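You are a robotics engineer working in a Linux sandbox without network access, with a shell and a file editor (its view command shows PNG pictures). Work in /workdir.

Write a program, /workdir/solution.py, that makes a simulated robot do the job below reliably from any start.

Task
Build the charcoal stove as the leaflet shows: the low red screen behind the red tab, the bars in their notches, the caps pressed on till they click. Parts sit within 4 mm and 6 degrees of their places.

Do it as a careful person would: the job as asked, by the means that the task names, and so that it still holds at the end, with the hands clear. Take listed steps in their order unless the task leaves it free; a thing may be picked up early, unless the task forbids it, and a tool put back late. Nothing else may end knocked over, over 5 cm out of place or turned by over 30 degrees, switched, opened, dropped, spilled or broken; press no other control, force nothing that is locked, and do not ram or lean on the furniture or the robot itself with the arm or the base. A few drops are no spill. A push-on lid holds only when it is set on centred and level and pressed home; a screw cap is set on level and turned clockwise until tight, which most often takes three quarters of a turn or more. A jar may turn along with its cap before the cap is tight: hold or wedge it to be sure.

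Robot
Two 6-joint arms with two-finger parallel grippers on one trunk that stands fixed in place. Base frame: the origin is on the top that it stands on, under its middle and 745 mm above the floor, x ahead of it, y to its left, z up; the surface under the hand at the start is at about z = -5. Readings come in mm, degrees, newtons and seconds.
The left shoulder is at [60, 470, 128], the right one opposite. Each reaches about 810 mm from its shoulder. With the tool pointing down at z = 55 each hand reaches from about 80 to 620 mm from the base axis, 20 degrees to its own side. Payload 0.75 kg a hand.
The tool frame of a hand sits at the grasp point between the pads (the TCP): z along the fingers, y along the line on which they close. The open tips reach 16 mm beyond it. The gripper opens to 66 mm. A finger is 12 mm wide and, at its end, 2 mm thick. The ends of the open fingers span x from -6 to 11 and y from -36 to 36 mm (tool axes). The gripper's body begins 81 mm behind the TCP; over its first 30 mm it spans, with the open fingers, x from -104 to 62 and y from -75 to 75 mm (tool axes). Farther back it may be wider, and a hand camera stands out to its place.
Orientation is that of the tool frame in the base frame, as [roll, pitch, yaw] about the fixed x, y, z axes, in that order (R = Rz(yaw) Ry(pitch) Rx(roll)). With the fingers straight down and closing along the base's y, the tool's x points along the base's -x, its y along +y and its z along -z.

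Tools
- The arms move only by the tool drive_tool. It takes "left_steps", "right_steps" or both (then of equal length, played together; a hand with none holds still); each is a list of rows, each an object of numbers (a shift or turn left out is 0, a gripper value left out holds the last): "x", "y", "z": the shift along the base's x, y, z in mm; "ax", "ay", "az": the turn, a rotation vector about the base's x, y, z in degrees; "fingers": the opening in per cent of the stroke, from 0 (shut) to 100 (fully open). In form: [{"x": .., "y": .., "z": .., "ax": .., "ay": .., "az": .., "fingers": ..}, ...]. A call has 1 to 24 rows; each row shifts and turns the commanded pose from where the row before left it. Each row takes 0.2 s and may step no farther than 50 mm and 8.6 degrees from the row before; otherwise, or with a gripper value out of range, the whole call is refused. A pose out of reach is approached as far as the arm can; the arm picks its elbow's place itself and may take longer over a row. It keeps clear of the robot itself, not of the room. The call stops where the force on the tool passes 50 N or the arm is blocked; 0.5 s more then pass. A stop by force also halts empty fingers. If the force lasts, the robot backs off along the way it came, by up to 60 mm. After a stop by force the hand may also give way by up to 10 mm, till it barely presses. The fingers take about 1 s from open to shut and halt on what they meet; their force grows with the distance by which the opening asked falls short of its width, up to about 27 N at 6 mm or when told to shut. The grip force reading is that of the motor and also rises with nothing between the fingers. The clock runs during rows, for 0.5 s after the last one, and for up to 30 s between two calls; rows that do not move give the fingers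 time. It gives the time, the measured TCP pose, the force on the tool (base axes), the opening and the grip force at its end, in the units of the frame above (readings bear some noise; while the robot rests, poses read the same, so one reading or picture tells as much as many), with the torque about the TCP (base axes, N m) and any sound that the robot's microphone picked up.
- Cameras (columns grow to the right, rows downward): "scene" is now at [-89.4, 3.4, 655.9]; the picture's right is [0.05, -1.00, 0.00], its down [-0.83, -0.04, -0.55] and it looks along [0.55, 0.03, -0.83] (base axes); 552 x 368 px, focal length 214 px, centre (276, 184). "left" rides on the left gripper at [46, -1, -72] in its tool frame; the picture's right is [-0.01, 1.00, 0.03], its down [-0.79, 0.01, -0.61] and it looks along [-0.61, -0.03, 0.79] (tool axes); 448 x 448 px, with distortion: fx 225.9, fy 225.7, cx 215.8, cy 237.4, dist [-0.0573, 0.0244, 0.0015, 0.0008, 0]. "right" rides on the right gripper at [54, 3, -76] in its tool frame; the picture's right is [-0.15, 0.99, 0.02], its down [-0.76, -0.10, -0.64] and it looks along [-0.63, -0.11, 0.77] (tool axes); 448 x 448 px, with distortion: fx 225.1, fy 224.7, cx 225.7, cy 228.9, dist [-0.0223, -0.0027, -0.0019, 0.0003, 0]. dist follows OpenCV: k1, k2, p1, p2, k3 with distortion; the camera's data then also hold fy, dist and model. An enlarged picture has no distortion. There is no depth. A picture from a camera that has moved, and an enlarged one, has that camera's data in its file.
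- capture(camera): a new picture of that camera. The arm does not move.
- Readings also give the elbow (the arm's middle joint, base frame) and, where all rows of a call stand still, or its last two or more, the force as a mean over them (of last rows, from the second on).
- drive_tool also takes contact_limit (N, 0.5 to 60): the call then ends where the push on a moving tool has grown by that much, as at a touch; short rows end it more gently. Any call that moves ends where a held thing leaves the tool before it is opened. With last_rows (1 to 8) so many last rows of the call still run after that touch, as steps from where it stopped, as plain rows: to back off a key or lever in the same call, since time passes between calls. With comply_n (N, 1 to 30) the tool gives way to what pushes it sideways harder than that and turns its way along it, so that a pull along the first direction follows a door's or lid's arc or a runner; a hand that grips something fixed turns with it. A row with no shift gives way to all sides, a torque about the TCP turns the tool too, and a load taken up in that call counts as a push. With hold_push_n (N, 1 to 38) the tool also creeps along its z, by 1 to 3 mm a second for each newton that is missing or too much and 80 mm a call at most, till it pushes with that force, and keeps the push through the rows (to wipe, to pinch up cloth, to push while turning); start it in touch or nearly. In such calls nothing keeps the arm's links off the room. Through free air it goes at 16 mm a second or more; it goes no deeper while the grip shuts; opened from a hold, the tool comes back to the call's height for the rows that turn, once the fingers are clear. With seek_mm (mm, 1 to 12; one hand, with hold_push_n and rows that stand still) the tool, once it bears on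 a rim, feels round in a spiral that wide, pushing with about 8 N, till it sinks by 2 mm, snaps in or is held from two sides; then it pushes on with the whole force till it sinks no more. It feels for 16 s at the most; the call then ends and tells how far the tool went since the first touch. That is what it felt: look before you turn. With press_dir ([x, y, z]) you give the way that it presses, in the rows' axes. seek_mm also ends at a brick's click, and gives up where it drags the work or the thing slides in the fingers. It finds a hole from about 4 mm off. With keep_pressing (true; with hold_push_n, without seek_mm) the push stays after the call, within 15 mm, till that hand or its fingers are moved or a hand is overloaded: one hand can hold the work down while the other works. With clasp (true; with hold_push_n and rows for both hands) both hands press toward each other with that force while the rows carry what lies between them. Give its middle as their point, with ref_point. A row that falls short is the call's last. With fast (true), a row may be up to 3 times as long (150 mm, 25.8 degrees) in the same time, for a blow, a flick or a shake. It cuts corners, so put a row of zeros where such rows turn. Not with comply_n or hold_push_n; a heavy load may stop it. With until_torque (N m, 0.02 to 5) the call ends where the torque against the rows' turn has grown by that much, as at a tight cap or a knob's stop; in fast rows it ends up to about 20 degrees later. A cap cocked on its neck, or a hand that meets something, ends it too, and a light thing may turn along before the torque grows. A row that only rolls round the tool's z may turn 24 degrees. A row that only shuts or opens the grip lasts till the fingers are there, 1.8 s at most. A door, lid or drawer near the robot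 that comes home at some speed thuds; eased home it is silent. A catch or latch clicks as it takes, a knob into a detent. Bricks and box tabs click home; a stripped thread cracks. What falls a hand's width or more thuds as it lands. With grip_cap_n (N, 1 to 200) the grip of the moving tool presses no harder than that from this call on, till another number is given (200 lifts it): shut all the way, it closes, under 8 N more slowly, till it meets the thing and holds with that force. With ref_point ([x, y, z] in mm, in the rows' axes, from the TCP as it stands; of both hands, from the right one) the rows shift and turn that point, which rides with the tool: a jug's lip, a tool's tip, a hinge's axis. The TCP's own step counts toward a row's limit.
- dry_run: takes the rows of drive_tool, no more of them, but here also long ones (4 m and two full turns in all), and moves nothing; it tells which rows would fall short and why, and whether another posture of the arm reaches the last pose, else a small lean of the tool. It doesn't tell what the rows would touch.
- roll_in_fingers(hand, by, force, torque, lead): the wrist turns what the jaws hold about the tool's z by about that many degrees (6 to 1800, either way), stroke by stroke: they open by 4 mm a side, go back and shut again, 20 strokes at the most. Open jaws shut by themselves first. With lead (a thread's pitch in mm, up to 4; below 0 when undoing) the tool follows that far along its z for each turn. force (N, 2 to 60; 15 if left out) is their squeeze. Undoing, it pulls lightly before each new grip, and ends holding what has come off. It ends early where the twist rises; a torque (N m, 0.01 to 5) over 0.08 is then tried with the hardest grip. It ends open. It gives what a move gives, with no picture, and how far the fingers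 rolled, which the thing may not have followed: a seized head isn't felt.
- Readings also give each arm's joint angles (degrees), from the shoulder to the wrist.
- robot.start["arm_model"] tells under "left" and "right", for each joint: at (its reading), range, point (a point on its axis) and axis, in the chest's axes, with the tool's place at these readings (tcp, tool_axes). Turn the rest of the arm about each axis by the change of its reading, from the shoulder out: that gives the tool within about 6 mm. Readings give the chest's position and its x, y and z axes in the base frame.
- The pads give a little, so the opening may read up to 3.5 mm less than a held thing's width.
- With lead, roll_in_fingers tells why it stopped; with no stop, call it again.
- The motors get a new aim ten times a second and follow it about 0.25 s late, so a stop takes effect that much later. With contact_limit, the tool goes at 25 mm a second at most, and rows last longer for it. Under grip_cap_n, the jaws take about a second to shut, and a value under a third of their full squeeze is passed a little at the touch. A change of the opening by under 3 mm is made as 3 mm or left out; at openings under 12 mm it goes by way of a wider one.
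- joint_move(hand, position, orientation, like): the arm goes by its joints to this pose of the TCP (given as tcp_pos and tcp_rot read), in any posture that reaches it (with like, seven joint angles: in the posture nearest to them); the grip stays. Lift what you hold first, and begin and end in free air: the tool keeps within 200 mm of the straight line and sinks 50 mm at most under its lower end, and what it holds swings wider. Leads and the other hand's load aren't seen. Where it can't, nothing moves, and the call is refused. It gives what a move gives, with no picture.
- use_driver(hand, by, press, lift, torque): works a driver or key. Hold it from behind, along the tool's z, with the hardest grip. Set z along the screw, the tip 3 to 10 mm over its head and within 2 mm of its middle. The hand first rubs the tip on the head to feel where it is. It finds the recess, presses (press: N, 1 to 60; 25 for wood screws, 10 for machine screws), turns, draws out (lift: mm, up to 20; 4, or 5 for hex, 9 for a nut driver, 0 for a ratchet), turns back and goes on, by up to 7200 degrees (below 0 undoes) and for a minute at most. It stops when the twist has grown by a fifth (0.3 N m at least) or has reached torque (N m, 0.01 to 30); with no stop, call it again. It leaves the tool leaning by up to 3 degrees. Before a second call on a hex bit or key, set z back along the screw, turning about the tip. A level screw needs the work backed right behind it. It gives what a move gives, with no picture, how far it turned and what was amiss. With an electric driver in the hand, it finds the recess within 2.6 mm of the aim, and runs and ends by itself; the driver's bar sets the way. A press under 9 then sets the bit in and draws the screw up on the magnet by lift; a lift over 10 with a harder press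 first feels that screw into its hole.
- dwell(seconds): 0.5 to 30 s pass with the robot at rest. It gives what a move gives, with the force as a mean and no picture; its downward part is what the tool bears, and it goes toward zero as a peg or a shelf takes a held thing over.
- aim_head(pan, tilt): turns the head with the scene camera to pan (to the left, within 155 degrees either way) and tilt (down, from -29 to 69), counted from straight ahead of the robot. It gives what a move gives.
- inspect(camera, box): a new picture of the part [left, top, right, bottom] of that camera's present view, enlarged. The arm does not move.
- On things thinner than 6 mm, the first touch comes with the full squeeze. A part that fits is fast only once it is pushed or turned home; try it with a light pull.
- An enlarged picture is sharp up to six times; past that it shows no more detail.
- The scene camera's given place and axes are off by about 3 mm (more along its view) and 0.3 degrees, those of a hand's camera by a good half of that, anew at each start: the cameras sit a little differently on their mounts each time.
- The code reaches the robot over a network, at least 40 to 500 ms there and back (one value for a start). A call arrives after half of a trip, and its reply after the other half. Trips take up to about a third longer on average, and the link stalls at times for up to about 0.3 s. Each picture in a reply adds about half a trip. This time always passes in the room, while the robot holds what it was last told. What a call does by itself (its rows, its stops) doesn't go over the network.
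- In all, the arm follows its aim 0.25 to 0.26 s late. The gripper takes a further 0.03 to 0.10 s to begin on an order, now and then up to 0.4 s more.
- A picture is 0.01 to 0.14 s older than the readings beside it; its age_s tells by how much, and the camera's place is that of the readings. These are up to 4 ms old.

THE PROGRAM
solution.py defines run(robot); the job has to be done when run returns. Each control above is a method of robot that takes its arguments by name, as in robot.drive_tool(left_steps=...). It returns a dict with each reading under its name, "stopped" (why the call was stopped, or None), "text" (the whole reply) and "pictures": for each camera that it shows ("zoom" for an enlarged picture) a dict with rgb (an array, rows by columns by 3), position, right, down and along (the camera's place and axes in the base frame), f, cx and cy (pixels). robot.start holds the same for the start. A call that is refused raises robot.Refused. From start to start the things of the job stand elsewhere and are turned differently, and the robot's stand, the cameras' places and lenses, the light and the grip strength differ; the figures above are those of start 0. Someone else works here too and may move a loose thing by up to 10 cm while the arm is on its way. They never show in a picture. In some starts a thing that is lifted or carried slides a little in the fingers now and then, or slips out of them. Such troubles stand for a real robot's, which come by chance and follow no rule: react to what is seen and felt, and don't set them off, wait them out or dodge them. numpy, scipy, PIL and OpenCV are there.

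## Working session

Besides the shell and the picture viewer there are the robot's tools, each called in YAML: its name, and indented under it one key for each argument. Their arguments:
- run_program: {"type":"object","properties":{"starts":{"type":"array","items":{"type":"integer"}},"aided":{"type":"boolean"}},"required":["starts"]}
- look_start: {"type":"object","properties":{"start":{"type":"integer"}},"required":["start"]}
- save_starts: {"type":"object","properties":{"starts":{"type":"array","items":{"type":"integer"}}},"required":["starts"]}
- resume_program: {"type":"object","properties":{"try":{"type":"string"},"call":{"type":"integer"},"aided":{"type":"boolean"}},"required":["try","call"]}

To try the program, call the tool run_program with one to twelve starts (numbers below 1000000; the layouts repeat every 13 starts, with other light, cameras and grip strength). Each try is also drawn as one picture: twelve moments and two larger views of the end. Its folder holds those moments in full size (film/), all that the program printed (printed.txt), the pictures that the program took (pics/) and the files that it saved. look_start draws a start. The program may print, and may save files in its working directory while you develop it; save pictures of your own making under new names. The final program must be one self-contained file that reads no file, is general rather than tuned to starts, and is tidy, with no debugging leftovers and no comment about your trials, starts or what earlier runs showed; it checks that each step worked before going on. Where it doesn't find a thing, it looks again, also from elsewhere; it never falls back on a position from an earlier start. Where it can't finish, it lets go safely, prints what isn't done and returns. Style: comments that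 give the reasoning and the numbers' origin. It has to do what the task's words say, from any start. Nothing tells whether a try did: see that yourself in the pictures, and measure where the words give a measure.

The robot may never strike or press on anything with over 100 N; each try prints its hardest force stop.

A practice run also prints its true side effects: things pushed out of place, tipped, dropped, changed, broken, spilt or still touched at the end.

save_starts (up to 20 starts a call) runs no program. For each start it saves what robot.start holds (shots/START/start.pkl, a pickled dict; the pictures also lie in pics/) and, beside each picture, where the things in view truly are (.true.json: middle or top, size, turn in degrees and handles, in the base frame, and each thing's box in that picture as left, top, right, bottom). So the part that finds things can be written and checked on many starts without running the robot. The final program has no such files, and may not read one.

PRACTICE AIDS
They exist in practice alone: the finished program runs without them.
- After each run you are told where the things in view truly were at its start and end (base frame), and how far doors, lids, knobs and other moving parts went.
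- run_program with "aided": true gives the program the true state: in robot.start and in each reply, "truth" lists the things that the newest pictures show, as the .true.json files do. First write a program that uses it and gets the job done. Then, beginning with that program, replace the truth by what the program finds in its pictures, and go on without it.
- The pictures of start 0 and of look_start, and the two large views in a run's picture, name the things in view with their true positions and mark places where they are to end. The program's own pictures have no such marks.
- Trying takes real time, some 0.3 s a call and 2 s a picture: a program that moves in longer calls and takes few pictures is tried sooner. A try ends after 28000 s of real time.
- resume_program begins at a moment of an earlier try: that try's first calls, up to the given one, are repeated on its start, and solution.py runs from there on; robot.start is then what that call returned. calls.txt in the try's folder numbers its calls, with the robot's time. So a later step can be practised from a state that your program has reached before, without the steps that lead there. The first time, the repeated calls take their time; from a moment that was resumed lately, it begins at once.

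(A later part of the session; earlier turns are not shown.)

```bash
cd /workdir && cat src/e_vision.py src/f_find.py
```

```text
# ----------------------------------------------------------------------------
# Sight: the models' edges are matched with the pictures' edges
# ----------------------------------------------------------------------------
DIRECTIONS = 12  # edge directions that the coarse search tells apart


class View:
    """A picture without distortion. It is valid as long as its camera has not moved."""

    def __init__(self, rgb, f, centre, camera, arms):
        self.rgb, self.f, self.centre, self.camera = rgb, f, np.array(centre) - 0.5, camera
        self.size = np.array(rgb.shape[1::-1])
        self.log = np.log(rgb.astype(np.float32) + 25)  # contrast counts alike in light and shade
        self._distances = None
        hidden = np.zeros(rgb.shape[:2], np.uint8)
        for arm in arms:
            solids = arm.solids()
            for solid in solids[:4] if camera is arm.camera else solids:  # its own camera sees the fingers only
                if apply(inv(camera.pose), solid)[:, 2].min() > 1:
                    hull = cv2.convexHull(self.pixels(solid).clip(-2e4, 2e4).astype(np.int32))
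                    cv2.fillConvexPoly(hidden, hull, 1)
        self.free = cv2.dilate(hidden, np.ones((9, 9))) == 0

    def pixels(self, points):
        c = apply(inv(self.camera.pose), points)
        return self.centre + self.f * c[..., :2] / np.maximum(c[..., 2:], 1)

    def on_level(self, pixels, z):
        """Where the rays through these pixels meet the level z."""
        C = self.camera.pose
        rays = np.c_[(pixels - self.centre) / self.f, np.ones(len(pixels))] @ C[:3, :3].T
        return C[:3, 3] + rays * (z - C[2, 3]) / np.minimum(rays[:, 2:], -1e-3)

    def at(self, image, pixels):
        i = (pixels + 0.5).astype(int).clip(0, self.size - 1)
        return image[i[..., 1], i[..., 0]]

    def shows(self, pixels):
        return ((pixels > 2) & (pixels < self.size - 3)).all(-1) & self.at(self.free, pixels)

    def edge_distance(self, pixels, normals):
        """Pixels from each place to the nearest edge that runs across its normal."""
        if self._distances is None:
            smooth = cv2.GaussianBlur(self.log, (0, 0), 0.9)
            gx, gy = cv2.Sobel(smooth, -1, 1, 0) / 8, cv2.Sobel(smooth, -1, 0, 1) / 8
            a, b = (cv2.GaussianBlur(m.mean(2), (0, 0), 0.8) for m in (gx * gx - gy * gy, 2 * gx * gy))
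            power, doubled = np.hypot(a, b), np.arctan2(b, a)
            rows, columns = np.indices(power.shape, dtype=np.float32)
            dx, dy = np.cos(doubled / 2), np.sin(doubled / 2)
            crest = power > max(6 * np.percentile(power, 40), 0.008 ** 2)  # well above the grain
            for s in (-1, 1):
                crest &= power >= 0.95 * cv2.remap(power, columns + s * dx, rows + s * dy, cv2.INTER_LINEAR)
            self._distances = np.array([cv2.distanceTransform(
                1 - (crest & (np.cos(doubled - 2 * np.pi * k / DIRECTIONS) > 0.85)).astype(np.uint8), cv2.DIST_L2, 3)
                for k in range(DIRECTIONS)]).clip(0, 999)
        k = np.round(np.arctan2(normals[..., 1], normals[..., 0]) / np.pi * DIRECTIONS).astype(int) % DIRECTIONS
        i = (pixels + 0.5).astype(int).clip(0, self.size - 1)
        return self._distances[k, i[..., 1], i[..., 0]]

    def edges_across(self, pixels, normals, reach):
        """Along each normal: the offsets of the edges there, and their strengths from 0 to 1."""
        steps = np.arange(-reach - 1, reach + 1.1, 0.5)
        line = pixels[:, None] + steps[:, None] * normals[:, None]
        tangents = (normals[:, ::-1] * [1, -1])[:, None]
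        profile = np.mean([cv2.remap(self.log, (line + a * tangents).astype(np.float32), None, cv2.INTER_CUBIC,
                                     borderMode=cv2.BORDER_REPLICATE) for a in (-2.1, -0.7, 0.7, 2.1)], axis=0)
        slope = np.sqrt(((profile[:, 2:] - profile[:, :-2]) ** 2).mean(2))
        left, middle, right = slope[:, :-2], slope[:, 1:-1], slope[:, 2:]
        # A crest beside a much stronger one is only the camera's sharpening.
        crest = (middle > left) & (middle >= right) & (middle > 0.4 * ndimage.maximum_filter1d(middle, 9, axis=1))
        offsets = steps[2:-2] + np.where(crest, 0.25 * (left - right) / np.minimum(left - 2 * middle + right, -1e-9), 0)
        return offsets, np.where(crest, middle ** 3 / (middle ** 3 + 0.045 ** 3), 0)


class Trace:
    """The edge points of one thing that one view should show, and how they follow the unknowns."""

    def __init__(self, sight, view, thing, most=700):
        self.view, self.thing, self.sight = view, thing, sight
        shape, T, k = thing.shape, thing.pose, sight.k
        eye = view.camera.pose[:3, 3]
        i = shape.facing(apply(inv(T), eye) / k)
        i = i[view.shows(view.pixels(apply(T, shape.points[i] * k)))]
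        share = min(1.0, 1.5 * most / max(len(i), 1))
        i = i[:round(len(i) * share)]
        for other in sight.things + ([] if thing in sight.things else [thing]):
            to_other = inv(other.pose)
            points, local_eye = apply(to_other @ T, shape.points[i] * k) / k, apply(to_other, eye) / k
            hidden = blocked(other.shape.bounds[None], points, local_eye, 1.0)
            hidden[hidden] = blocked(other.shape.boxes, points[hidden], local_eye, -0.05 if other is thing else 0.2)
            i = i[~hidden]
        self.points = apply(T, shape.points[i] * k)
        self.pixels = view.pixels(self.points)
        step = view.pixels(self.points + shape.tangents[i] @ T[:3, :3].T) - self.pixels
        self.normals = unit(step)[:, ::-1] * [1, -1]
        self.lengths = np.linalg.norm(step, axis=1) * EDGE_STEP / share  # pixels of edge that a point stands for
        self.zoom = view.f / np.linalg.norm(self.points - eye, axis=1)  # pixels per mm

    def rates(self, modes):
        """Pixel shifts per mode: points x 2 x modes."""
        index, C = self.sight.belief.index, self.view.camera.pose
        twist = (sum(lever.T @ modes[index[u]] for u, lever in self.thing.levers().items())
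                 - sum(lever.T @ modes[index[u]] for u, lever in self.view.camera.levers().items()))
        c = apply(inv(C), self.points)
        A = (C[:3, :2].T - (c[:, :2] / c[:, 2:])[:, :, None] * C[:3, 2]) * (self.view.f / c[:, 2])[:, None, None]
        rates = np.concatenate([A, np.cross(self.points[:, None], A)], axis=2) @ twist
        growth = (self.points - self.thing.pose[:3, 3]) / self.sight.k
        return rates + (A @ growth[:, :, None]) * modes[index[self.sight.scale]]


class Sight:
    """Takes pictures and corrects the belief by them."""

    def __init__(self, robot, belief, arms):
        self.robot, self.belief, self.arms, self.things = robot, belief, arms, []
        self.scale = belief.reset(Unknown([1.0]), 0.05)
        robot.aim_head(pan=12, tilt=58)  # from here it sees all that the arms can reach
        picture = robot.capture(camera="scene")["pictures"]["scene"]
        self.head = belief.reset(Thing(None, camera_pose(picture)), [3, 3, 6, 0.3, 0.3, 0.3])
        self.names = {self.head: "scene", **{arm.camera: arm.side for arm in arms}}
        self.random = np.random.default_rng(0)

    @property
    def k(self):
        return self.scale.value[0]

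    def outline(self, thing):
        return apply(thing.pose, corners(thing.shape.bounds) * self.k)

    def raw_pixels(self, camera, points):
        """Where points lie in the camera's whole picture, and that picture's size."""
        lens = self.robot.start["pictures"][self.names[camera]]
        c = apply(inv(camera.pose), points)
        return [lens["cx"], lens["cy"]] + lens["f"] * c[:, :2] / np.maximum(c[:, 2:], 1), np.array(lens["rgb"].shape[1::-1])

    def enlarge(self, camera, low, high):
        picture = self.robot.inspect(camera=self.names[camera], box=[int(v) for v in (*low, *high)])["pictures"]["zoom"]
        return View(picture["rgb"], picture["f"], (picture["cx"], picture["cy"]), camera, self.arms)

    def look(self, camera, points, margin=8):
        """An enlarged picture of these points; beyond six times it would show no more."""
        pixels, size = self.raw_pixels(camera, points)
        low, high = (pixels.min(0) - margin).clip(0, size), (pixels.max(0) + margin).clip(0, size)
        half = size / 2 * np.clip(((high - low) / size).max(), 1 / 6, 1)
        middle = ((low + high) / 2).clip(half, size - half)
        return self.enlarge(camera, middle - half, middle + half)

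    def traces(self, views, things, most=700):
        traces = [Trace(self, view, thing, most) for view in views for thing in things]
        return [t for t in traces if len(t.points) >= 5]

    def match(self, views, things):
        """The share of the things' edges that the views show within a pixel or so of their places."""
        hits, total = 0.0, 1e-9
        for t in self.traces(views, things):
            offsets, strengths = t.view.edges_across(t.pixels, t.normals, 4)
            near = abs(offsets) < np.clip(0.4 * t.zoom, 1.1, 2.5)[:, None]
            aligned = t.view.edge_distance(t.pixels, t.normals) < 3.5
            hits += t.lengths @ (((strengths * near).max(1) > 0.2) & aligned)
            total += t.lengths.sum()
        return hits / max(total, 60.0)  # a few pixels of edge prove nothing

    def search(self, traces, modes):
        """The likeliest of many guesses drawn from the belief, refined by drawing round the best."""
        rates = [t.rates(modes) for t in traces]
        flat = np.concatenate(rates).reshape(-1, modes.shape[1])
        _, doubt, axes = np.linalg.svd(flat / np.sqrt(len(flat) / 2), full_matrices=False)
        axes, doubt = axes[doubt > 0.4], doubt[doubt > 0.4]  # in pixels
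        if norm(doubt) < 1.5:
            return np.zeros(modes.shape[1])
        rates = [(r @ axes.T).astype(np.float32) for r in rates]
        total = sum(np.sqrt(t.lengths).sum() for t in traces)
        guesses = self.random.normal(size=(3000, len(doubt))) * self.random.uniform(0.2, 1.6, (3000, 1))
        for width in np.geomspace(max(norm(doubt) / 4, 1.6), 1.2, 3 + int(np.log2(norm(doubt)))):
            score = -0.003 * (guesses ** 2).sum(1)
            for t, r in zip(traces, rates):
                d = t.view.edge_distance(t.pixels.astype(np.float32) + np.tensordot(guesses.astype(np.float32), r, (1, 2)), t.normals)
                score += 1 / (1 + (d / width) ** 2) @ np.sqrt(t.lengths) / total
            best = guesses[np.argsort(-score)[:40]]
            scatter = self.random.normal(size=(1200, len(doubt))) * self.random.uniform(0.2, 1.2, (1200, 1))
            guesses = np.vstack([best, np.repeat(best, 30, 0) + scatter * np.minimum(width / doubt, 0.6)])
        return best[0] @ axes

    def fit(self, views, things, least=0.45, only=None):
        """Correct the belief so that the things' edges meet the views'.

        Returns the share of edges that then match. Below least, or where it
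        would take an unlikely change, the belief stays as it was and 0 is returned.
        """
        belief, saved = self.belief, self.belief.save()
        unknowns = {u: None for item in things + [v.camera for v in views] for u in item.levers()}
        modes = belief.modes(only or [self.scale, *unknowns])
        traces = self.traces(views, things, 60 + 200 // (len(views) * len(things)))
        if not traces:
            return 0.0
        z = self.search(traces, modes)
        belief.move(modes @ z)
        for reach, widths in ((6, (2.0, 1.4)), (4, (1.4, 1.0)), (3, (0.8, 0.7))):
            traces = self.traces(views, things)
            if not traces:
                belief.restore(saved)
                return 0.0
            J = np.concatenate([np.einsum("na,nam->nm", t.normals, t.rates(modes)) for t in traces])
            offsets, strengths = map(np.concatenate, zip(*[t.view.edges_across(t.pixels, t.normals, reach) for t in traces]))
            # Errors run along an edge: 25 pixels of it count as one measurement,
            # good to half a pixel plus the 0.15 mm by which bevels shift it.
            trust = np.concatenate([np.minimum(t.lengths / 25, 1) / (0.25 + (0.15 * t.zoom) ** 2) for t in traces])
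            step = np.zeros(len(z))
            for width in np.repeat(widths, 3):
                pull = strengths * np.exp(-0.5 * ((offsets - (J @ step)[:, None]) / width) ** 2)
                total = pull.sum(1) + 1e-9
                weighted = J.T * (trust * total / (total + 0.2))
                information = weighted @ J + np.eye(len(z))
                step = np.linalg.solve(information, weighted @ ((pull * offsets).sum(1) / total) - z)
            z = z + step
            belief.move(modes @ step)
        quality = self.match(views, things)
        if quality < least or z @ z > 60:
            debug_fit(self, views, things, quality, z, False)  #DBG
            belief.restore(saved)
            return 0.0
        belief.cov -= modes @ (np.eye(len(z)) - np.linalg.inv(information)) @ modes.T
        debug_fit(self, views, things, quality, z, True)  #DBG
        return quality

    def survey(self, points, zoom=3):
        """The head camera's picture, enlarged piece by piece over these points."""
        pixels, size = self.raw_pixels(self.head, points)
        whole = self.enlarge(self.head, (0, 0), size)
        zoom = zoom * 220 / whole.f  # about a pixel per mm on the table, whatever the lens
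        canvas = cv2.warpAffine(whole.rgb, np.array([[zoom, 0, 0], [0, zoom, 0]]), tuple((size * zoom).astype(int)),
                                flags=cv2.INTER_CUBIC, borderMode=cv2.BORDER_REPLICATE)
        plain = canvas.astype(np.float32)
        low, high, tile = pixels.min(0).clip(0, size), pixels.max(0).clip(0, size), size / zoom
        low = np.minimum(low, size - tile)
        starts = [np.linspace(a, max(a, b - t), int((b - a) / (t - 3)) + 1) for a, b, t in zip(low, high, tile)]
        for start in itertools.product(*starts):
            piece = self.enlarge(self.head, start, start + tile)
            s = zoom * whole.f / piece.f
            M = np.c_[s * np.eye(2), zoom * whole.centre - s * piece.centre]
            rgb = cv2.warpAffine(piece.rgb, M, canvas.shape[1::-1], flags=cv2.INTER_CUBIC, borderMode=cv2.BORDER_REPLICATE)
            inside = cv2.warpAffine(np.ones(piece.free.shape, np.uint8), M, canvas.shape[1::-1], flags=cv2.INTER_NEAREST) > 0
            gain = np.median((plain[inside] + 1) / (rgb[inside] + 1.0), axis=0)  # each piece has its own exposure
            canvas[inside] = (rgb[inside] * gain).clip(0, 255)
        return View(canvas, zoom * whole.f, zoom * whole.centre + 0.5, self.head, self.arms)


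# ----------------------------------------------------------------------------
# Finding parts whose places are not known at all
# ----------------------------------------------------------------------------
WORKTOP = box((-100, 700), (-520, 760), (0, 130))  # where parts are looked for


class Finder:
    """Searches one view: colour proposes places, the model's edges decide."""

    def __init__(self, sight, view, table):
        self.sight, self.view, self.table = sight, view, table
        smooth = cv2.GaussianBlur(view.log, (0, 0), 1.2)
        light = smooth.mean(2)
        tint = smooth - light[..., None]
        # The table is grey and fills most of the middle: it gives white balance and exposure.
        middle = view.pixels(spots(range(0, 500, 10), range(-300, 500, 10), [0]))
        middle = middle[view.shows(middle)]
        tint, light = tint - np.median(view.at(tint, middle), 0), light - np.percentile(view.at(light, middle), 70)
        r, g, b = np.moveaxis(tint, 2, 0)
        hue, strength = np.arctan2(np.sqrt(3) * (g - b), 2 * r - g - b) / DEG, np.linalg.norm(tint, axis=2)
        self.masks = {name: (abs(wrap(hue - centre)) < width) & (strength > least) for name, centre, width, least in (
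            ("red", 4, 17, 0.33), ("gold", 50, 14, 0.36), ("brown", 30, 18, 0.16),
            ("green", 125, 40, 0.06), ("blue", -148, 32, 0.1))}
        self.masks.update(plain=strength < 0.17, dark=(strength < 0.2) & (light < -0.3),
                          light=(strength < 0.2) & (light > -0.4), any=view.free)

    def proposals(self, shape, rest, k, yaws, area):
        """Scores and poses, best first, for the shape resting so on the table."""
        view, rest = self.view, self.table.pose @ rest
        paint = {colour: points * k @ rest[:3, :3].T for colour, points in shape.paint.items()}
        colour, (anchor, *_) = next(iter(paint.items()))
        stride = 3 if norm(shape.bounds[1]) < 200 or shape is BASE else 5
        seeds = view.on_level(np.argwhere(self.masks[colour][::stride, ::stride])[:, ::-1] * stride, rest[2, 3] + anchor[2])
        seeds = seeds[((seeds > area[0]) & (seeds < area[1]))[:, :2].all(1)]
        if yaws is None:  # a step moves the part's ends by about 5 mm
            yaws = np.arange(0, 360 / shape.symmetry, min(10, 300 / abs(shape.bounds[:, :2]).max()))
        found = []
        for yaw in yaws:
            R = turn(Z * yaw)
            places = seeds - R @ anchor
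            for colour, points in paint.items():
                places = places[view.at(self.masks[colour], view.pixels(places[:, None] + points @ R.T)).mean(1) > 0.78]
            # Places within one square of 100 mm show nearly the same edges.
            squares = np.unique(places[:, :2] // 100 @ [1, 100], return_inverse=True)[1]
            for group in (places[squares == i] for i in set(squares)):
                T = pose(group.mean(0), R @ rest[:3, :3])
                i = shape.facing(apply(inv(T), view.camera.pose[:3, 3]) / k, 500)
                if shape in SCREENS:  # in the rack they hide each other's lower parts
                    i = i[shape.points[i, 2] > shape.bounds[1, 2] - 35]
                points = apply(T, shape.points[i[:120]] * k)
                step = view.pixels(points + shape.tangents[i[:120]] @ T[:3, :3].T) - view.pixels(points)
                for n, keep in ((25, 60), (120, 4)):
                    pixels = view.pixels(group[:, None] + points[:n] - T[:3, 3])
                    score = (1 / (1 + (view.edge_distance(pixels, step[:n, ::-1] * [1, -1]) / 3) ** 2)).mean(1)
                    best = np.argsort(-score)[:keep]
                    group, score = group[best], score[best]
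                found += [(s, pose(p, T[:3, :3])) for s, p in zip(score, group)]
        return sorted(found, key=lambda f: -f[0])

    def find(self, shapes, rests, area=WORKTOP, yaws=None, scales=None, least=0.55):
        """The best match for a part that rests on the table in one of these ways, or None.

        With scales, the kit's scale is sought too.
        """
        sight, belief = self.sight, self.sight.belief
        found = [(score, shape, T, k) for shape in shapes for k in scales or [sight.k] for rest in rests
                 for score, T in self.proposals(shape, rest, k, yaws, area)[:600]]
        tried, best, before = [], (0, None, None), belief.save()
        for _, shape, T, k in sorted(found, key=lambda f: -f[0]):
            if len(tried) < 4 and all(norm(T[:3, 3] - p) > 9 for p in tried) and not self.taken(shape, T):
                tried.append(T[:3, 3])
                sight.scale.value = np.array([k])
                thing = belief.reset(Thing(shape, inv(self.table.pose) @ T, self.table), 0.1)
                belief.loosen(thing, [4, 4, 0.3, 0, 0, 0 if shape is CAP else 3], about=pose(R=T[:3, :3].T))
                quality = sight.fit([self.view], [thing], least, only=None if scales else [thing])
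                if quality > best[0] and not self.taken(shape, thing.pose):
                    best = quality, thing, belief.save()
                belief.restore(before)
        if best[1]:
            belief.restore(best[2])
            sight.things.append(best[1])
            best[1].quality = best[0]  #DBG
        return best[1]

    def taken(self, shape, T):
        """Whether a part there would overlap a like one that is known already."""
        points = apply(T, np.vstack(list(shape.paint.values())) * self.sight.k)
        return any(box_distance(shape.bounds[None] * self.sight.k, apply(inv(other.pose), points)).min() < 6
                   for other in self.sight.things if other.shape is shape)
```

```bash
cd /workdir && cat src/g_motion.py
```

```text
# ----------------------------------------------------------------------------
# Planning: clear ways and workable grasps
# ----------------------------------------------------------------------------
# The head's pole with its foot, and the arms' turrets with theirs.
ROBOT_BULK = np.array([box((-130, 25), (-25, 25), (0, 700)), box((-60, 58), (-58, 58), (0, 40))]
                      + [box((-150, 60 + r), (y - r, y + r), (0, z)) for y in (-470, 470) for r, z in ((65, 170), (95, 25))])
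CLUTTER = 50.0  # the rack and the trays of food are not modelled; they are lower than this


class Room:
    """What one arm has to keep clear of."""

    def __init__(self, sight, table, arm, without=None):
        self.arm, self.k, self.floor = arm, sight.k, table.pose[2, 3]
        self.solids = [(inv(t.pose), t.shape.bulk * sight.k) for t in sight.things if t not in (without, arm.load)]
        self.solids.append((pose(), ROBOT_BULK))

    def gap(self, points):
        gap = 40.0
        for to_local, boxes in self.solids:
            local, reach = apply(to_local, points), max(gap, 0)
            near = ((local > boxes[:, 0].min(0) - reach) & (local < boxes[:, 1].max(0) + reach)).all(1)
            if near.any():
                gap = min(gap, box_distance(boxes, local[near]).min())
        return gap

    def gaps(self, q, opening):
        """Clearance of the fingers with their load, of the rest of the arm, and the height of the former."""
        arm = self.arm
        T, joints = arm.pose_at(q), arm.chain(q)[1]
        tips = both_fingers(FINGER_SKIN, opening)
        if arm.load:
            tips.append(apply(arm.load.value, arm.load.shape.skin * self.k))
        tips, palm = apply(T, np.vstack(tips)), apply(T, PALM_SKIN)
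        forearm = np.linspace(joints[2], joints[3], 15)[:, None] + spots([-25, 25], [-25, 25], [-30])
        body = np.vstack([palm, forearm.reshape(-1, 3)])
        return self.gap(tips), min(self.gap(body), body[:, 2].min() - self.floor - 25), tips[:, 2].min() - self.floor

    def risk(self, T, opening):
        """The cost of working at this pose: 0 in free air, infinite where the hand cannot be."""
        q = self.arm.solve(T, spare=4)
        if q is None:
            return np.inf
        tips, body, height = self.gaps(q, opening)
        return max(0, 14 - body) / 5 if tips > 0.5 and body > 5 and height > 0.5 else np.inf

    def transit_gap(self, q):
        tips, body, height = self.gaps(q, self.arm.opening)
        return min(tips, body - 8, height - CLUTTER)

    def route(self, goal):
        """Readings, a row apart, on a clear way to the goal's."""
        arm, start = self.arm, self.arm.q
        ends = [(q, self.transit_gap(q)) for q in (start, goal)]

        def distance(a, b):  # roughly what the hand covers, in mm
            return norm((a - b) * [7, 7, 6, 3.5, 4, 3])

        def leg(a, b, step):
            return list(np.linspace(a, b, int(distance(a, b) / step) + 2)[1:])

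        def clear(a, b):  # the arm cuts corners by up to 25 mm, but not where it starts and stops
            return all(self.transit_gap(q) > min([25] + [gap - 3 + 0.15 * distance(q, end) for end, gap in ends])
                       for q in leg(a, b, 14))

        def raised(q, height):
            T = arm.pose_at(q)
            inward = unit((arm.shoulder - T[:3, 3]) * [1, 1, 0])
            lifts = (arm.solve(shifted(T, height * (Z + pull * inward)), 3) for pull in (0, 0.5, -0.5, 1, -1, 2))
            return next((lifted for lifted in lifts if lifted is not None), q)

        random = np.random.default_rng(0)
        detours = [[]] + [[raised(start, a), raised(goal, b)] for a, b in sorted(
            itertools.product((30, 80, 150, 220), repeat=2), key=sum)]
        for _ in range(100):  # by way of a posture with the hand high and near its own shoulder
            a, b = detours[random.integers(1, 17)]
            drawn_in = random.uniform([20, -40, 75, 0, 75, 0], [80, -10, 105, 0, 105, 0])
            detours.append([a, np.r_[drawn_in[:5], (a[5] + b[5]) / 2], b])
        for detour in detours:
            legs = list(zip([start] + detour, detour + [goal]))
            if all(clear(a, b) for a, b in legs):
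                fine, path = [q for a, b in legs for q in leg(a, b, 2)], [start]
                for q in fine:  # slowly near the ends
                    if distance(q, path[-1]) > min([45] + [8 + 0.35 * distance(q, end) for end, _ in ends]):
                        path.append(q)
                return path[1:] + [goal]
        raise Trouble(f"the {arm.side} hand finds no clear way")


class Grasp:
    """A way to hold a part: a point in it, how far the tips bite past that, and the tool's tilt about the closing line.

    A tilt below zero has the camera on the lower side. The fingers open by slack beyond the part's width.
    """

    def __init__(self, width, slack, along, height, bite, tilt, cost):
        self.width, self.slack, self.bite, self.tilt, self.cost = width, slack, bite, tilt, cost
        self.point = np.array([along, 0, height])

    def tool(self, spin, k):
        """The tool's pose in the part's frame, with the hand turned round the part by spin."""
        return pose(R=turn(Z * spin)) @ pose(self.point * k, DOWN @ turn(Y * self.tilt)) @ pose((self.bite - TIP) * Z)


def grasps(shape):
    """Tilting lengthens the arm's reach and rights what has fallen over, but makes pushing less straight."""
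    tilts = [0] + [s * t for t in (12, 22, 30, 38, 46) for s in (-1, 1)]
    if shape is POST:  # held low, it does not pivot so easily in the fingers
        return [Grasp(20, 18, 0, z, 5, t, (t / 25) ** 2 + (t > 0) + (z - 70) / 40) for z in (70, 95) for t in tilts + [-58, 58, -75, -90]]
    if shape is CAP:
        return [Grasp(26, slack, 0, 8, 5 - 2.5 * abs(np.sin(2 * t * DEG)), t, min(t / 25, 3, key=abs) ** 2 + (t > 0) + (16 - slack) / 8)
                for t in tilts + [-58, -90, -122, -135, 135, -150, 180] for slack in (16, 9)]
    if shape is GRATE:
        return [Grasp(12, 20, 0, 29, 6, t, (t / 30) ** 2) for t in tilts]
    if shape is BAR:
        return [Grasp(12, 14, x, 6 + abs(t) / 20, 5, t, (t / 30) ** 2 + abs(x) / 12) for t in tilts for x in (0, -20, 20)]
    return [Grasp(2, 18, x, shape.bounds[1, 2] - depth, 5, t, ((t - 8) / 30) ** 2 + abs(x) / 12 + (22 - depth) / 14)
            for t in tilts for x in (0, -20, 20) for depth in (22, 11)]


class Hold:
    """A grasp at one place: the tool's pose in the part's frame, and the same drawn back clear of it."""

    def __init__(self, grasp, tool, back, cost):
        self.grasp, self.tool, self.back, self.cost = grasp, tool, back, cost


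def strain(arm, T):
    """The cost of the posture for a pose.

    A straight elbow or wrist and a twisted forearm make small moves coarse. At
    full stretch the joints' friction alone reads as a force near the robot's limit.
    """
    q = arm.solve(T, spare=4)
    if q is None or q[2] < 38 or arm.outreach(q) > 590:
        return np.inf
    excess = [(arm.outreach(q) - 490) / 45, (62 - q[2]) / 16, (35 - q[4]) / 15, abs(q[3]) / 80, (abs(q[5]) - 90) / 120]
    return norm(np.maximum(excess, 0)) ** 2


def best_hold(room, shape, grasp, T, lift):
    """How the room's arm can best hold a part at pose T and lift it so far, or None."""
    arm, k, best = room.arm, room.k, None
    if box_distance(shape.bulk * k, apply(grasp.tool(0, k), PALM_SKIN)).min() < 6:
        return None
    tools = [grasp.tool(spin, k) for spin in np.arange(0, 360, max(20, 360 / shape.symmetry))]
    options = [(max(strain(arm, shifted(T @ tool, Z * h)) for h in (0, lift)), tool) for tool in tools]
    opening = grasp.width * k + grasp.slack
    for cost, tool in sorted(options, key=lambda option: option[0]):
        grip = T @ tool
        rise = apply(T, shape.skin * k)[:, 2].max() - apply(grip, TIP * Z)[2] + 22
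        for way in (-grip[:3, 2], Z) if grip[2, 2] < -0.4 else ():
            back, risk = shifted(grip, way * rise / way[2]), 0
            for P in [between(grip, back, t) for t in (0, 0.33, 0.67, 1)] + [shifted(grip, Z * h) for h in np.arange(lift, 5, -20)]:
                if cost + risk >= (best.cost if best else np.inf):
                    break
                risk = max(risk, room.risk(P, opening), strain(arm, P) - cost)
            if cost + risk < (best.cost if best else np.inf):
                best = Hold(grasp, tool, inv(T) @ back, cost + risk)
    return best


class Place(Thing):
    """Where a part is or may be put. Entry is how far above it the part first meets what guides it."""

    def __init__(self, name, shape, T, parent, entry, part=None):
        super().__init__(shape, T, parent)
        self.name, self.entry, self.part = name, entry, part


Move = collections.namedtuple("Move", "cost arm start start_hold end end_hold")


class Planner:
    """Chooses part, hand and grasp, and any way stations where the part changes hands or grasps."""

    DETOUR = 3.0  # a stop on the way is worth about as much as a grasp tilted by 45 degrees

    def __init__(self, shape, arms, room_for):
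        self.shape, self.arms, self.room_for = shape, arms, functools.cache(room_for)
        self.grasps = sorted(grasps(shape), key=lambda grasp: grasp.cost)
        self.holds = {}

    def hold(self, arm, grasp, place):
        if (arm, grasp, place) not in self.holds:
            self.holds[arm, grasp, place] = best_hold(self.room_for(arm, place.part), self.shape, grasp, place.pose, place.entry + 18)
        return self.holds[arm, grasp, place]

    def move(self, start, end, budget):
        """The cheapest single move between two places, None if there is none within the budget."""
        best = None
        for grasp, arm in itertools.product(self.grasps, self.arms):
            there = grasp.cost < budget and self.hold(arm, grasp, end)
            here = there and grasp.cost + there.cost < budget and self.hold(arm, grasp, start)
            if here and grasp.cost + there.cost + here.cost < budget:
                budget = grasp.cost + there.cost + here.cost
                best = Move(budget, arm, start, here, end, there)
        return best

    def first_move(self, starts, stations, seat):
        """The first move of the cheapest chain from any start to the seat, sought backward from the seat."""
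        best, budget, frontier, stations = None, 100.0, {seat: 0.0}, list(stations)
        while frontier:
            place = min(frontier, key=frontier.get)
            spent = frontier.pop(place)
            for start in starts:
                move = self.move(start, place, budget - spent)
                if move:
                    best, budget = move, spent + move.cost
            stations = [station for station in stations if station is not place]
            for station in stations:
                move = self.move(station, place, min(budget, frontier.get(station, budget)) - spent - self.DETOUR)
                if move:
                    frontier[station] = spent + self.DETOUR + move.cost
        return best
```

```bash
cd /workdir && cat src/h_job.py exp/e11.py exp/dbg.py exp/dev.py
```

```text
# ----------------------------------------------------------------------------
# The job
# ----------------------------------------------------------------------------
PARKED = np.array([-37.0, -24, 96, 0, 88, 0])  # swung outward, where the arm hides nothing from the head


def around(point, reach):
    return np.array([point - reach, point + reach])


class Job:
    def __init__(self, robot):
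        self.robot, self.belief = robot, Belief()
        self.arms = [Arm(robot, side, self.belief) for side in ("left", "right")]
        self.sight = Sight(robot, self.belief, self.arms)
        self.table = self.belief.reset(Thing(None, flat_pose(0, 0, -5)), [0, 0, 5, 0, 0, 0])
        self.base = self.board = None
        self.seats = []

    @property
    def k(self):
        return self.sight.k

    def room(self, arm, without=None):
        return Room(self.sight, self.table, arm, without)

    # ---- getting about

    def park(self, arm):
        if abs(arm.q - PARKED).max() > 5:
            arm.follow(self.room(arm).route(PARKED))

    def travel(self, arm, T):
        for other in self.arms:
            if other is not arm:
                self.park(other)
        goal = arm.solve(T)
        if goal is None:
            raise Trouble(f"the {arm.side} hand cannot reach that far")
        arm.follow(self.room(arm).route(goal))

    # ---- getting to know the room

    def survey(self):
        for arm in self.arms:
            self.park(arm)
        return Finder(self.sight, self.sight.survey(spots([-20], [-450, 720], [0]).tolist() + spots([650], [-450, 720], [150]).tolist()), self.table)

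    def find_kit(self, finder):
        sight, belief = self.sight, self.belief
        self.base = finder.find([BASE], [flat_pose(0, 0, PLATE_TOP)], scales=(0.93, 1.0, 1.07))
        belief.loosen(self.base, [6, 6, 0.3, 0, 0, 0])
        k = self.k
        finder.find(LEAFLETS, [pose(R=turn(Y * 30))], around(self.base.pose[:3, 3] + 200 * X, [80, 200, 0]), range(-24, 25, 2))
        self.board = finder.find([BOARD], [pose()], yaws=range(-60, 60, 2), least=0.4)
        for y in HOLDERS:
            post = belief.reset(Thing(POST, self.board.value @ flat_pose(0, y * k, BOARD_TOP * k), self.table), [2.5, 2.5, 0.3, 0.3, 0.3, 3])
            if sight.fit([finder.view], [post], only=[post]):
                sight.things.append(post)
        for _ in range(4):
            finder.find([CAP], [flat_pose(0, 0, BOARD_TOP * k)], around(apply(self.board.pose, -100 * k * X), [100, 150, 0]))
        for _ in range(3):
            finder.find([BAR], [flat_pose(0, 0, RAIL_TOP * k)], around(apply(self.board.pose, -190 * k * X), 85))
        low = finder.find([LOW_SCREEN], [flat_pose(0, 0, RACK_FLOOR * k)])
        for shape in (NOTCHED_SCREEN, NOTCHED_SCREEN, TALL_SCREEN):
            finder.find([shape], [flat_pose(0, 0, RACK_FLOOR * k)], around(low.pose[:3, 3], 150), yaw_of(low.pose) + np.arange(-6, 7, 2), least=0.4)
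        for _ in range(2):
            finder.find([GRATE], [pose()])

    def vantages(self, arm, point, distances):
        """Readings, in random order, at which the hand's camera looks at the point from free air."""
        room, random = self.room(arm), self.sight.random
        sight_line = turn(Y * -17) @ Z  # the middle of what the fingers never hide
        for _ in range(300):
            tilt = np.r_[random.normal(0, 20, 2), 0]
            R = turn(tilt) @ turn(Z * random.uniform(-180, 180)) @ DOWN
            T = pose(point - R @ (arm.camera.value[:3, 3] + sight_line * random.uniform(*distances)), R)
            q = arm.solve(T, spare=10)
            if q is not None and q[0] < 85 and (R @ sight_line)[2] < -0.7 and room.transit_gap(q) > 28:
                yield q

    def calibrate(self, arm, marks):
        """Look at known things, each time from where the arm's pose is least sure."""

        def doubt(q):
            levers = arm.levers(q)
            i = np.concatenate([self.belief.index[unknown] for unknown in levers])
            v, w = np.hsplit(np.vstack(list(levers.values())), 2)
            lever = np.c_[v + np.cross(w, arm.pose_at(q)[:3, 3]), 300 * w]
            return np.trace(lever.T @ self.belief.cov[np.ix_(i, i)] @ lever)

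        choices = [(q, mark) for mark in marks for q in itertools.islice(self.vantages(arm, mark.pose[:3, 3], (220, 330)), 25)]
        seen = 0
        for _ in range(14):
            # The base comes first and often: its many edges are matched even while the arm is degrees off.
            among = [i for i, (_, mark) in enumerate(choices) if mark is self.base or seen in (2, 4, 5)]
            q, mark = choices.pop(max(among, key=lambda i: doubt(choices[i][0])))
            self.travel(arm, arm.pose_at(q))
            seen += self.sight.fit([self.sight.look(arm.camera, self.sight.outline(mark), 40)], marks, 0.6) > 0
            log("calib", arm.side, q.round(), arm.offsets.value, self.k, self.table.pose[2, 3], self.base.pose[:3, 3])  #DBG
            if seen == 8:
                return
        raise Trouble(f"the {arm.side} hand's camera does not recognise the kit")

    def refit(self, view, thing, only=None):
        """Match a thing afresh, so that its pose hangs together with the camera's errors."""
        self.belief.reset(thing, [0, 0, 0, 2.5 if thing.shape in SCREENS else 0.05, 0.05, 0])
        self.belief.loosen(thing, [9, 9, 0.3, 0, 0, 1.5], about=pose(R=thing.pose[:3, :3].T))
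        self.sight.fit([view], [thing], only=only)

    def prepare(self):
        finder = self.survey()
        self.find_kit(finder)
        marks = [thing for thing in self.sight.things if thing.shape in (BASE, GRATE, BAR)]
        for mark in marks[1:]:
            self.refit(finder.view, mark)
        self.sight.fit([self.sight.look(self.sight.head, self.sight.outline(self.base), 2)], [self.base])
        for arm in self.arms[::-1]:
            self.calibrate(arm, marks)
        for thing in self.sight.things:  # the head camera is now known better, and with it all that it saw
            if thing not in marks:
                self.refit(finder.view, thing, only=[thing])
        k = self.k
        sides = {"back": (1, 0), "left": (0, 1), "right": (0, -1), "front": (-1, 0)}
        posts = {f"{a} {b}": PITCH * np.add(sides[a], sides[b]) for a in ("back", "front") for b in ("left", "right")}
        drop = POST_TOP - SOCKET_TOP
        places = (  # in the leaflet's order
            [(side, GRATE, (0, TRAY_MIDDLE * sides[side][1], 0), 0, TRAY_TOP) for side in ("right", "left")]
            + [(corner, POST, (*p, 0), 0, SOCKET_TOP) for corner, p in posts.items()]
            + [(side, shape, (*np.multiply(sides[side], PITCH), SOCKET_TOP), 90 * sides[side][0], drop) for side, shape in (
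                ("back", TALL_SCREEN), ("right", NOTCHED_SCREEN), ("left", NOTCHED_SCREEN), ("front", LOW_SCREEN))]
            + [(row, BAR, (x, 0, SOCKET_TOP + TALL - NOTCH_DEPTH), 90, NOTCH_DEPTH)
               for row, x in zip(("back", "middle", "front"), NOTCHES)]
            + [(corner, CAP, (*p, POST_TOP), 0, PIN_TOP - POST_TOP) for corner, p in posts.items()])
        self.seats = [Place(f"{where} {shape.name}", shape, flat_pose(*np.multiply(p, k), yaw), self.base, entry * k)
                      for where, shape, p, yaw, entry in places]

    # ---- choosing part, hand and grasp

    def loose(self, shape):
        return [t for t in self.sight.things if t.shape is shape and all(seat.part is not t for seat in self.seats)]

    def way_stations(self, shape):
        """Places where a part can be left for another hand or grasp."""
        if shape in SCREENS:  # a screen stands only in grooves
            return [Place("way station", shape, seat.value, self.base, seat.entry)
                    for seat in self.seats if seat.shape in SCREENS and not seat.part]
        room, stations = self.room(self.arms[0]), []
        grid = sorted(spots(range(90, 420, 30), range(-150, 151, 30), [0]), key=lambda p: norm((p - 150 * X) * [1, 2, 0]))
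        for rest in shape.rests:
            for yaw in np.arange(0, 360 / (shape.symmetry if rest[2, 2] > 0.5 else 1), 45):
                R = turn(Z * yaw) @ rest
                points = shape.skin * self.k @ R.T
                places = (pose(p - Z * points[:, 2].min(), R) for p in grid if room.gap(apply(self.table.pose, p + points - Z * points[:, 2].min())) > 30)
                chosen = []
                for T in places:
                    if all(norm((T - other)[:3, 3]) > 55 for other in chosen):
                        chosen.append(T)
                    if len(chosen) == (3 if rest[2, 2] > 0.5 else 1):
                        break
                stations += [Place("way station", shape, T, self.table, 0.0) for T in chosen]
        return stations

    def place_of(self, part):
        """Where a loose part is, with the height at which it comes free of what holds it."""
        if part.parent is self.base:
            entry = max(seat.entry for seat in self.seats if seat.shape is part.shape)
        else:
            entry = 16 if part.shape is POST or part.shape in SCREENS else 2
        return Place("old place", part.shape, part.value, part.parent, entry, part)

    def plan(self, seat):
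        """The next move toward filling the seat."""
        starts = [self.place_of(part) for part in self.loose(seat.shape)]
        move = Planner(seat.shape, self.arms, self.room).first_move(starts, self.way_stations(seat.shape), seat)
        if not move:
            raise Trouble(f"no {seat.shape.name} is within reach")
        log("plan", seat.name, "->", move.end.name, move.arm.side, move.start.pose[:3, 3].round(), move.end_hold.grasp.point, move.end_hold.grasp.tilt, move.cost)  #DBG
        return move

    # ---- picking up

    def pick(self, arm, part, hold):
        sight, belief, width = self.sight, self.belief, hold.grasp.width * self.k
        self.travel(arm, part.pose @ hold.back)
        if arm.opening < STROKE - 5:
            arm.fingers(STROKE)
        belief.loosen(part, [2, 2, 0.3, 2 if part.shape in SCREENS else 0.2, 0.2, 4 if part.shape is POST else 1])
        before = part.pose  #DBG
        if not sight.fit([sight.look(arm.camera, sight.outline(part), 15)], [part], 0.5):
            raise Trouble(f"the {part.shape.name} is not where it was")
        log("seen", offset(before, part.pose).round(1))  #DBG
        arm.fingers(width + hold.grasp.slack, wait=0)
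        grip = part.pose @ hold.tool
        near = between(part.pose @ hold.back, grip, 14 / (hold.back - hold.tool)[2, 3])
        arm.settle(near, 2)
        arm.straight(grip, step=8)
        arm.settle(grip, 1.2)
        arm.fingers(0)
        log("grip", arm.opening, width, arm.reading[arm.side + "_grasp_force"], offset(grip, arm.pose))  #DBG
        if not max(width - 4.5, -1) < arm.opening < width + 2.5:
            raise Trouble(f"the fingers missed the {part.shape.name}")
        # The pads centre the part and square it with themselves.
        d = offset(grip, arm.pose) * [1, 0, 1, 0, 1, 0]
        lift = self.place_of(part).entry + 16
        part.value, part.parent, arm.load = inv(nudged(hold.tool, d)), arm, part
        belief.reset(part, [1.5, 1.2, 1.5, 1, 2, 1], about=inv(part.value) @ pose(10 * Z))
        arm.straight(shifted(arm.pose, Z * lift), step=8, touching=True)

    # ---- putting in

    def goal(self, arm, seat, hold):
        """The tool's pose with its load in the seat, turned as the hold has it."""
        part = arm.load
        spin = yaw_of(hold.tool @ part.value)
        return seat.pose @ flat_pose(0, 0, 0, spin - wrap(spin, 360 / part.shape.symmetry)) @ inv(part.value)

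    def misfit(self, part, seat):
        """How far each corner of the part's underside is from where the seat has it."""
        T = inv(seat.pose) @ part.pose
        spin = yaw_of(T) - wrap(yaw_of(T), 360 / part.shape.symmetry)
        underside = corners(part.shape.bounds)[::2] * self.k
        return apply(T, underside) - apply(flat_pose(0, 0, 0, spin), underside)

    def neighbours(self, seat):
        """The base and the parts that guide a part into this seat."""
        way = apply(seat.pose, seat.shape.skin * self.k)
        return [self.base] + [other.part for other in self.seats if other.part and box_distance(
            other.shape.bulk * self.k, apply(inv(other.pose), way)).min() < 4]

    def eye_up(self, arm, seat):
        """See how the load sits in the fingers, and how the hand stands to the stove."""
        part, sight = arm.load, self.sight
        points = np.vstack([sight.outline(part), sight.outline(seat)])
        views = [sight.look(camera, points, 10) for camera in (arm.camera, sight.head)]
        before = part.value  #DBG
        # Between the pads a part can slide two ways and pivot.
        self.belief.loosen(part, [3, 0.2, 3, 0.3, 4, 0.3], about=inv(part.value) @ pose(10 * Z))
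        seen = sight.fit(views, [part], 0.5)
        sight.fit(views, self.neighbours(seat))
        log("inhand", offset(inv(before), inv(part.value)).round(1), self.belief.spread(part).round(1))  #DBG
        if not seen:
            raise Trouble(f"the {part.shape.name} is not seen in the hand")

    def put(self, arm, seat, hold):
        part, sight = arm.load, self.sight

        def above(height):
            return shifted(self.goal(arm, seat, hold), Z * height)

        self.travel(arm, above(seat.entry + 18))
        self.eye_up(arm, seat)
        for _ in range(6):
            arm.straight(above(seat.entry + 9), step=5)
            arm.settle(above(seat.entry + 9), 1.5)
            arm.straight(above(max(seat.entry - 9, -2)), step=3, touching=True)
            if not seat.entry:
                break
            self.eye_up(arm, seat)
            log("probe", (self.misfit(part, seat) - Z * seat.entry)[[0, 3]].ravel())  #DBG
            if self.misfit(part, seat)[:, 2].max() < max(seat.entry - 2.5, 2):
                break
            arm.straight(shifted(arm.pose, Z * 16), step=5)
        else:
            raise Trouble(f"the {seat.name} does not go in")
        for depth in (4, 12, 20, 28, 36) if part.shape is CAP else (4, 10):
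            arm.straight(above(-depth), step=5, touching=True)
            log("home", depth, self.misfit(part, seat)[[0, 3]].ravel(), arm.reading[arm.side + "_force"], arm.heard.split("head pan")[-1][22:])  #DBG
            if "click" in arm.heard if part.shape is CAP else self.misfit(part, seat)[:, 2].mean() < 1.5:
                break
        arm.straight(above(-2), step=10, touching=True)
        arm.fingers(hold.grasp.width * self.k + hold.grasp.slack)
        part.value, part.parent, arm.load = inv(seat.parent.pose) @ self.goal(arm, seat, hold) @ part.value, seat.parent, None
        self.belief.reset(part, [1, 1, 1, 1, 1, 1])
        arm.straight(shifted(arm.pose, (seat.pose @ (hold.back - hold.tool))[:3, 3]))
        seen = sight.fit([sight.look(camera, sight.outline(part)) for camera in (arm.camera, sight.head)], [part])
        log("placed", seen, self.misfit(part, seat)[[0, 3]].ravel())  #DBG
        if not seen or abs(self.misfit(part, seat)).max() > 3:
            raise Trouble(f"the {seat.name} does not sit right")
        seat.part = part


def run(robot):
    job=Job(Spy(robot)); job.prepare(); checkpoint(job,'prep'); k=job.k
    for n,seat in enumerate(job.seats):
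        bad=0
        while not seat.part and bad<3:
            move=None
            try:
                move=job.plan(seat); log('time',DBG['t'],time.time()-DBG['t0'],time.process_time())
                job.pick(move.arm,move.start.part,move.start_hold)
                job.put(move.arm,move.end,move.end_hold)
                checkpoint(job,f's{n}' + ('' if move.end is seat else 'w'))
            except Trouble as t:
                log('TROUBLE',t); bad+=1
                if not move: break
                arm,part=move.arm,move.start.part
                job.sight.things.remove(part); arm.load=None; arm.fingers(arm.opening+15)
                try: arm.straight(shifted(arm.pose,-50*arm.pose[:3,2]))
                except Trouble: pass
                f=job.survey(); Image.fromarray(f.view.rgb).save(f'survey{DBG["calls"]}.jpg')
                p=f.find([part.shape],[flat_pose(0,0,z) for z in (0,10*k,18*k)],around(arm.pose[:3,3]*0+move.start.pose[:3,3],400)); log('refound',p and p.pose[:3,3])
import os, pickle, json, time, sys, types
from PIL import Image
np.set_printoptions(precision=1,suppress=True,linewidth=220)
DBG=dict(n=0,calls=0,t=0,robot=None,save=True,t0=time.time(),cmd={},moves=[])
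def log(*a):
    with open('log.txt','a') as f: print(' '.join(' '.join([f"[{DBG['calls']}]"]+[str(round(float(x),2) if isinstance(x,(float,np.floating)) else x) for x in a]).split()).replace('[ ','[').replace(' ]',']'),file=f)
def overlay(sight,view,things,scale=1):
    im=cv2.resize(view.rgb,None,fx=scale,fy=scale,interpolation=cv2.INTER_CUBIC) if scale!=1 else view.rgb.copy()
    im=(255*(im/255.)**.7).astype(np.uint8)
    if scale==1: im[~view.free&(cv2.dilate(view.free.astype(np.uint8),np.ones((3,3)))>0)]=(0,120,255)
    for t in sight.traces([view],things,600):
        o,s=view.edges_across(t.pixels,t.normals,4)
        ok=((s*(abs(o)<np.clip(.4*t.zoom,1.1,2.5)[:,None])).max(1)>.2)&(view.edge_distance(t.pixels,t.normals)<3.5)
        for p,g,z in zip(((t.pixels+.5)*scale).astype(int),ok,t.zoom):
            r=2 if z>3 else 1
            im[p[1]:p[1]+r,p[0]:p[0]+r]=(0,255,0) if g else (255,0,255)
    return im
def debug_fit(sight,views,things,quality,z,ok):
    if views[0].rgb.shape[0]>500 or not DBG['save']: return
    DBG['n']+=1; os.makedirs('dbg',exist_ok=True)
    ims=[overlay(sight,v,things) for v in views]
    im=np.hstack([np.pad(i,((0,448-i.shape[0]),(0,0),(0,0))) for i in ims])
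    cv2.putText(im,f"{DBG['n']} c{DBG['calls']} {things[0].shape.name} {quality:.2f} {'ok' if ok else 'FAIL'}",(4,14),0,.5,(255,255,0),1)
    Image.fromarray(im).save(f"dbg/{DBG['n']:03d}.jpg",quality=92,subsampling=0)
    log(f"   fit#{DBG['n']}",'+'.join(t.shape.name for t in things),'+'.join(sight.names[v.camera] for v in views),f"q={quality:.2f} zz={z@z:.1f}",'' if ok else 'FAIL')
class Spy:
    def __init__(s,robot):
        for nm in ('<run_path>',):
            m=types.ModuleType(nm); m.__dict__.update(globals()); sys.modules[nm]=m
        if DBG.get('record',True): pickle.dump(('start',{},robot.start),open('record.pkl','wb'))
        DBG['robot']=robot; s.start=robot.start; DBG['truth']=robot.start.get('truth')
    @property
    def Refused(s): return DBG['robot'].Refused
    def __getattr__(s,name):
        if name.startswith('__'): raise AttributeError(name)
        def f(**k):
            r=getattr(DBG['robot'],name)(**k); DBG['calls']+=1
            if DBG.get('record',True): pickle.dump((name,k,r),open('record.pkl','ab'))
            if r.get('truth'): DBG['truth']=r['truth']
            DBG['t']=r.get('time_s',DBG['t'])
            if r.get('stopped'): log('STOP',DBG['t'],r['stopped'])
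            extra=r.get('text','').split('head pan, tilt')[-1].split('\n')[1:]
            if name=='drive_tool' and extra and not r.get('stopped'): log('TEXT',extra)
            if name=='drive_tool': DBG['moves'].append((DBG['calls'],k,{a:b for a,b in r.items() if a not in('pictures','truth')}))
            return r
        return f
def checkpoint(job,name,**extra):
    pickle.dump((job,DBG['calls'],DBG['n'],extra),open(f'state_{name}.pkl','wb')); log('CHECKPOINT',name)
    pickle.dump(DBG['moves'],open('moves.pkl','wb'))
def restore(robot,path):
    Spy(robot); job,DBG['calls'],DBG['n'],extra=pickle.load(open(path,'rb'))
    by={s.name:s for s in (BASE,BOARD,GRATE,POST,CAP,BAR,*SCREENS)}
    for t in list(job.belief.index)+job.seats+[e for e in extra.values() if isinstance(e,Thing)]:
        if getattr(t,'shape',None): t.shape=by.get(t.shape.name,t.shape)
    return job,extra
def vs_truth(job,p):
    tr=DBG.get('truth')
    if not tr: return ''
    tr=tr['things'] if isinstance(tr,dict) else tr
    b=np.array([p.shape.bulk[:,0].min(0),p.shape.bulk[:,1].max(0)])
    c=apply(p.pose,b.mean(0)*job.k); l=[t for t in tr if t['name'].endswith(p.shape.name)]
    if not l: return ''
    t=min(l,key=lambda t:norm(c-t['centre']))
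    return f"est-true {c-t['centre']} yaw {wrap(yaw_of(p.pose)-t['yaw'],90):.1f} tilt {angle(p.pose[:3,2],Z):.1f}/{t.get('tilt')}"
class Replay:
    Refused=RuntimeError
    def __init__(s,path,skip=0):
        s.f=open(path,'rb'); s.start=pickle.load(s.f)[2]; DBG['record']=False
        for _ in range(skip): pickle.load(s.f)
    def __getattr__(s,name):
        def f(**k):
            n,_,r=pickle.load(s.f); assert n==name,(n,name); return r
        return f
def debug_move(arm,T0,path,touching):
    G=arm.pose_at(path[-1]); T=arm.pose
    log(f"      mv {arm.side[0]}{'T' if touching else ''} n={len(path)}",(G[:3,3]-T0[:3,3]).round(1),'err',(T[:3,3]-G[:3,3]).round(1),rotvec(T[:3,:3]@G[:3,:3].T).round(1),'F',np.round(arm.reading[arm.side+'_force']),'w',arm.opening)
# offline helpers: load src, replay a saved survey
import glob,pickle,json,time,sys
import numpy as np
def debug_fit(*a): pass
for f in sorted(glob.glob('/workdir/src/*.py')): exec(compile(open(f).read(),f,'exec'))
from PIL import Image
class Fake:
    def __init__(s,start): s.start=start
    def aim_head(s,**k): pass
    def capture(s,**k): return s.start
def load(n):
    start,readings,rgb,f,c=pickle.load(open(f'/workdir/sv/{n}.pkl','rb'))
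    r=Fake(start); b=Belief(); arms=[Arm(r,s,b) for s in('left','right')]
    for a,rd in zip(arms,readings): a.reading=rd; a.q=a.joints(a.read_pose())
    S=Sight(r,b,arms)
    return S,View(rgb,f,c,S.head,arms)
KS=1.045*np.array([1,.9701,1.0127,.9811,1.0205,.9565,.9811,.9798,.9915,.9798,.9157,.9901,.8993])
ZS=[-4.9,-6.3,-5.1,-5.8,-0.3,-1.0,-7.8,-9.1,-1.7,-8.1,-0.2,-6.4,-0.9]
def truth(n):
    return json.load(open(f'/workdir/shots/{n%13}/pics/000_scene.true.json'))
def top_view(v,z,xs=(-120,760),ys=(-560,800),res=1.0):
    gx,gy=np.meshgrid(np.arange(xs[1],xs[0],-res),np.arange(ys[1],ys[0],-res),indexing='ij')
    px=v.pixels(np.stack([gx,gy,gx*0+z],-1)).astype(np.float32)
    return cv2.remap(v.rgb,px,None,cv2.INTER_LINEAR)
```

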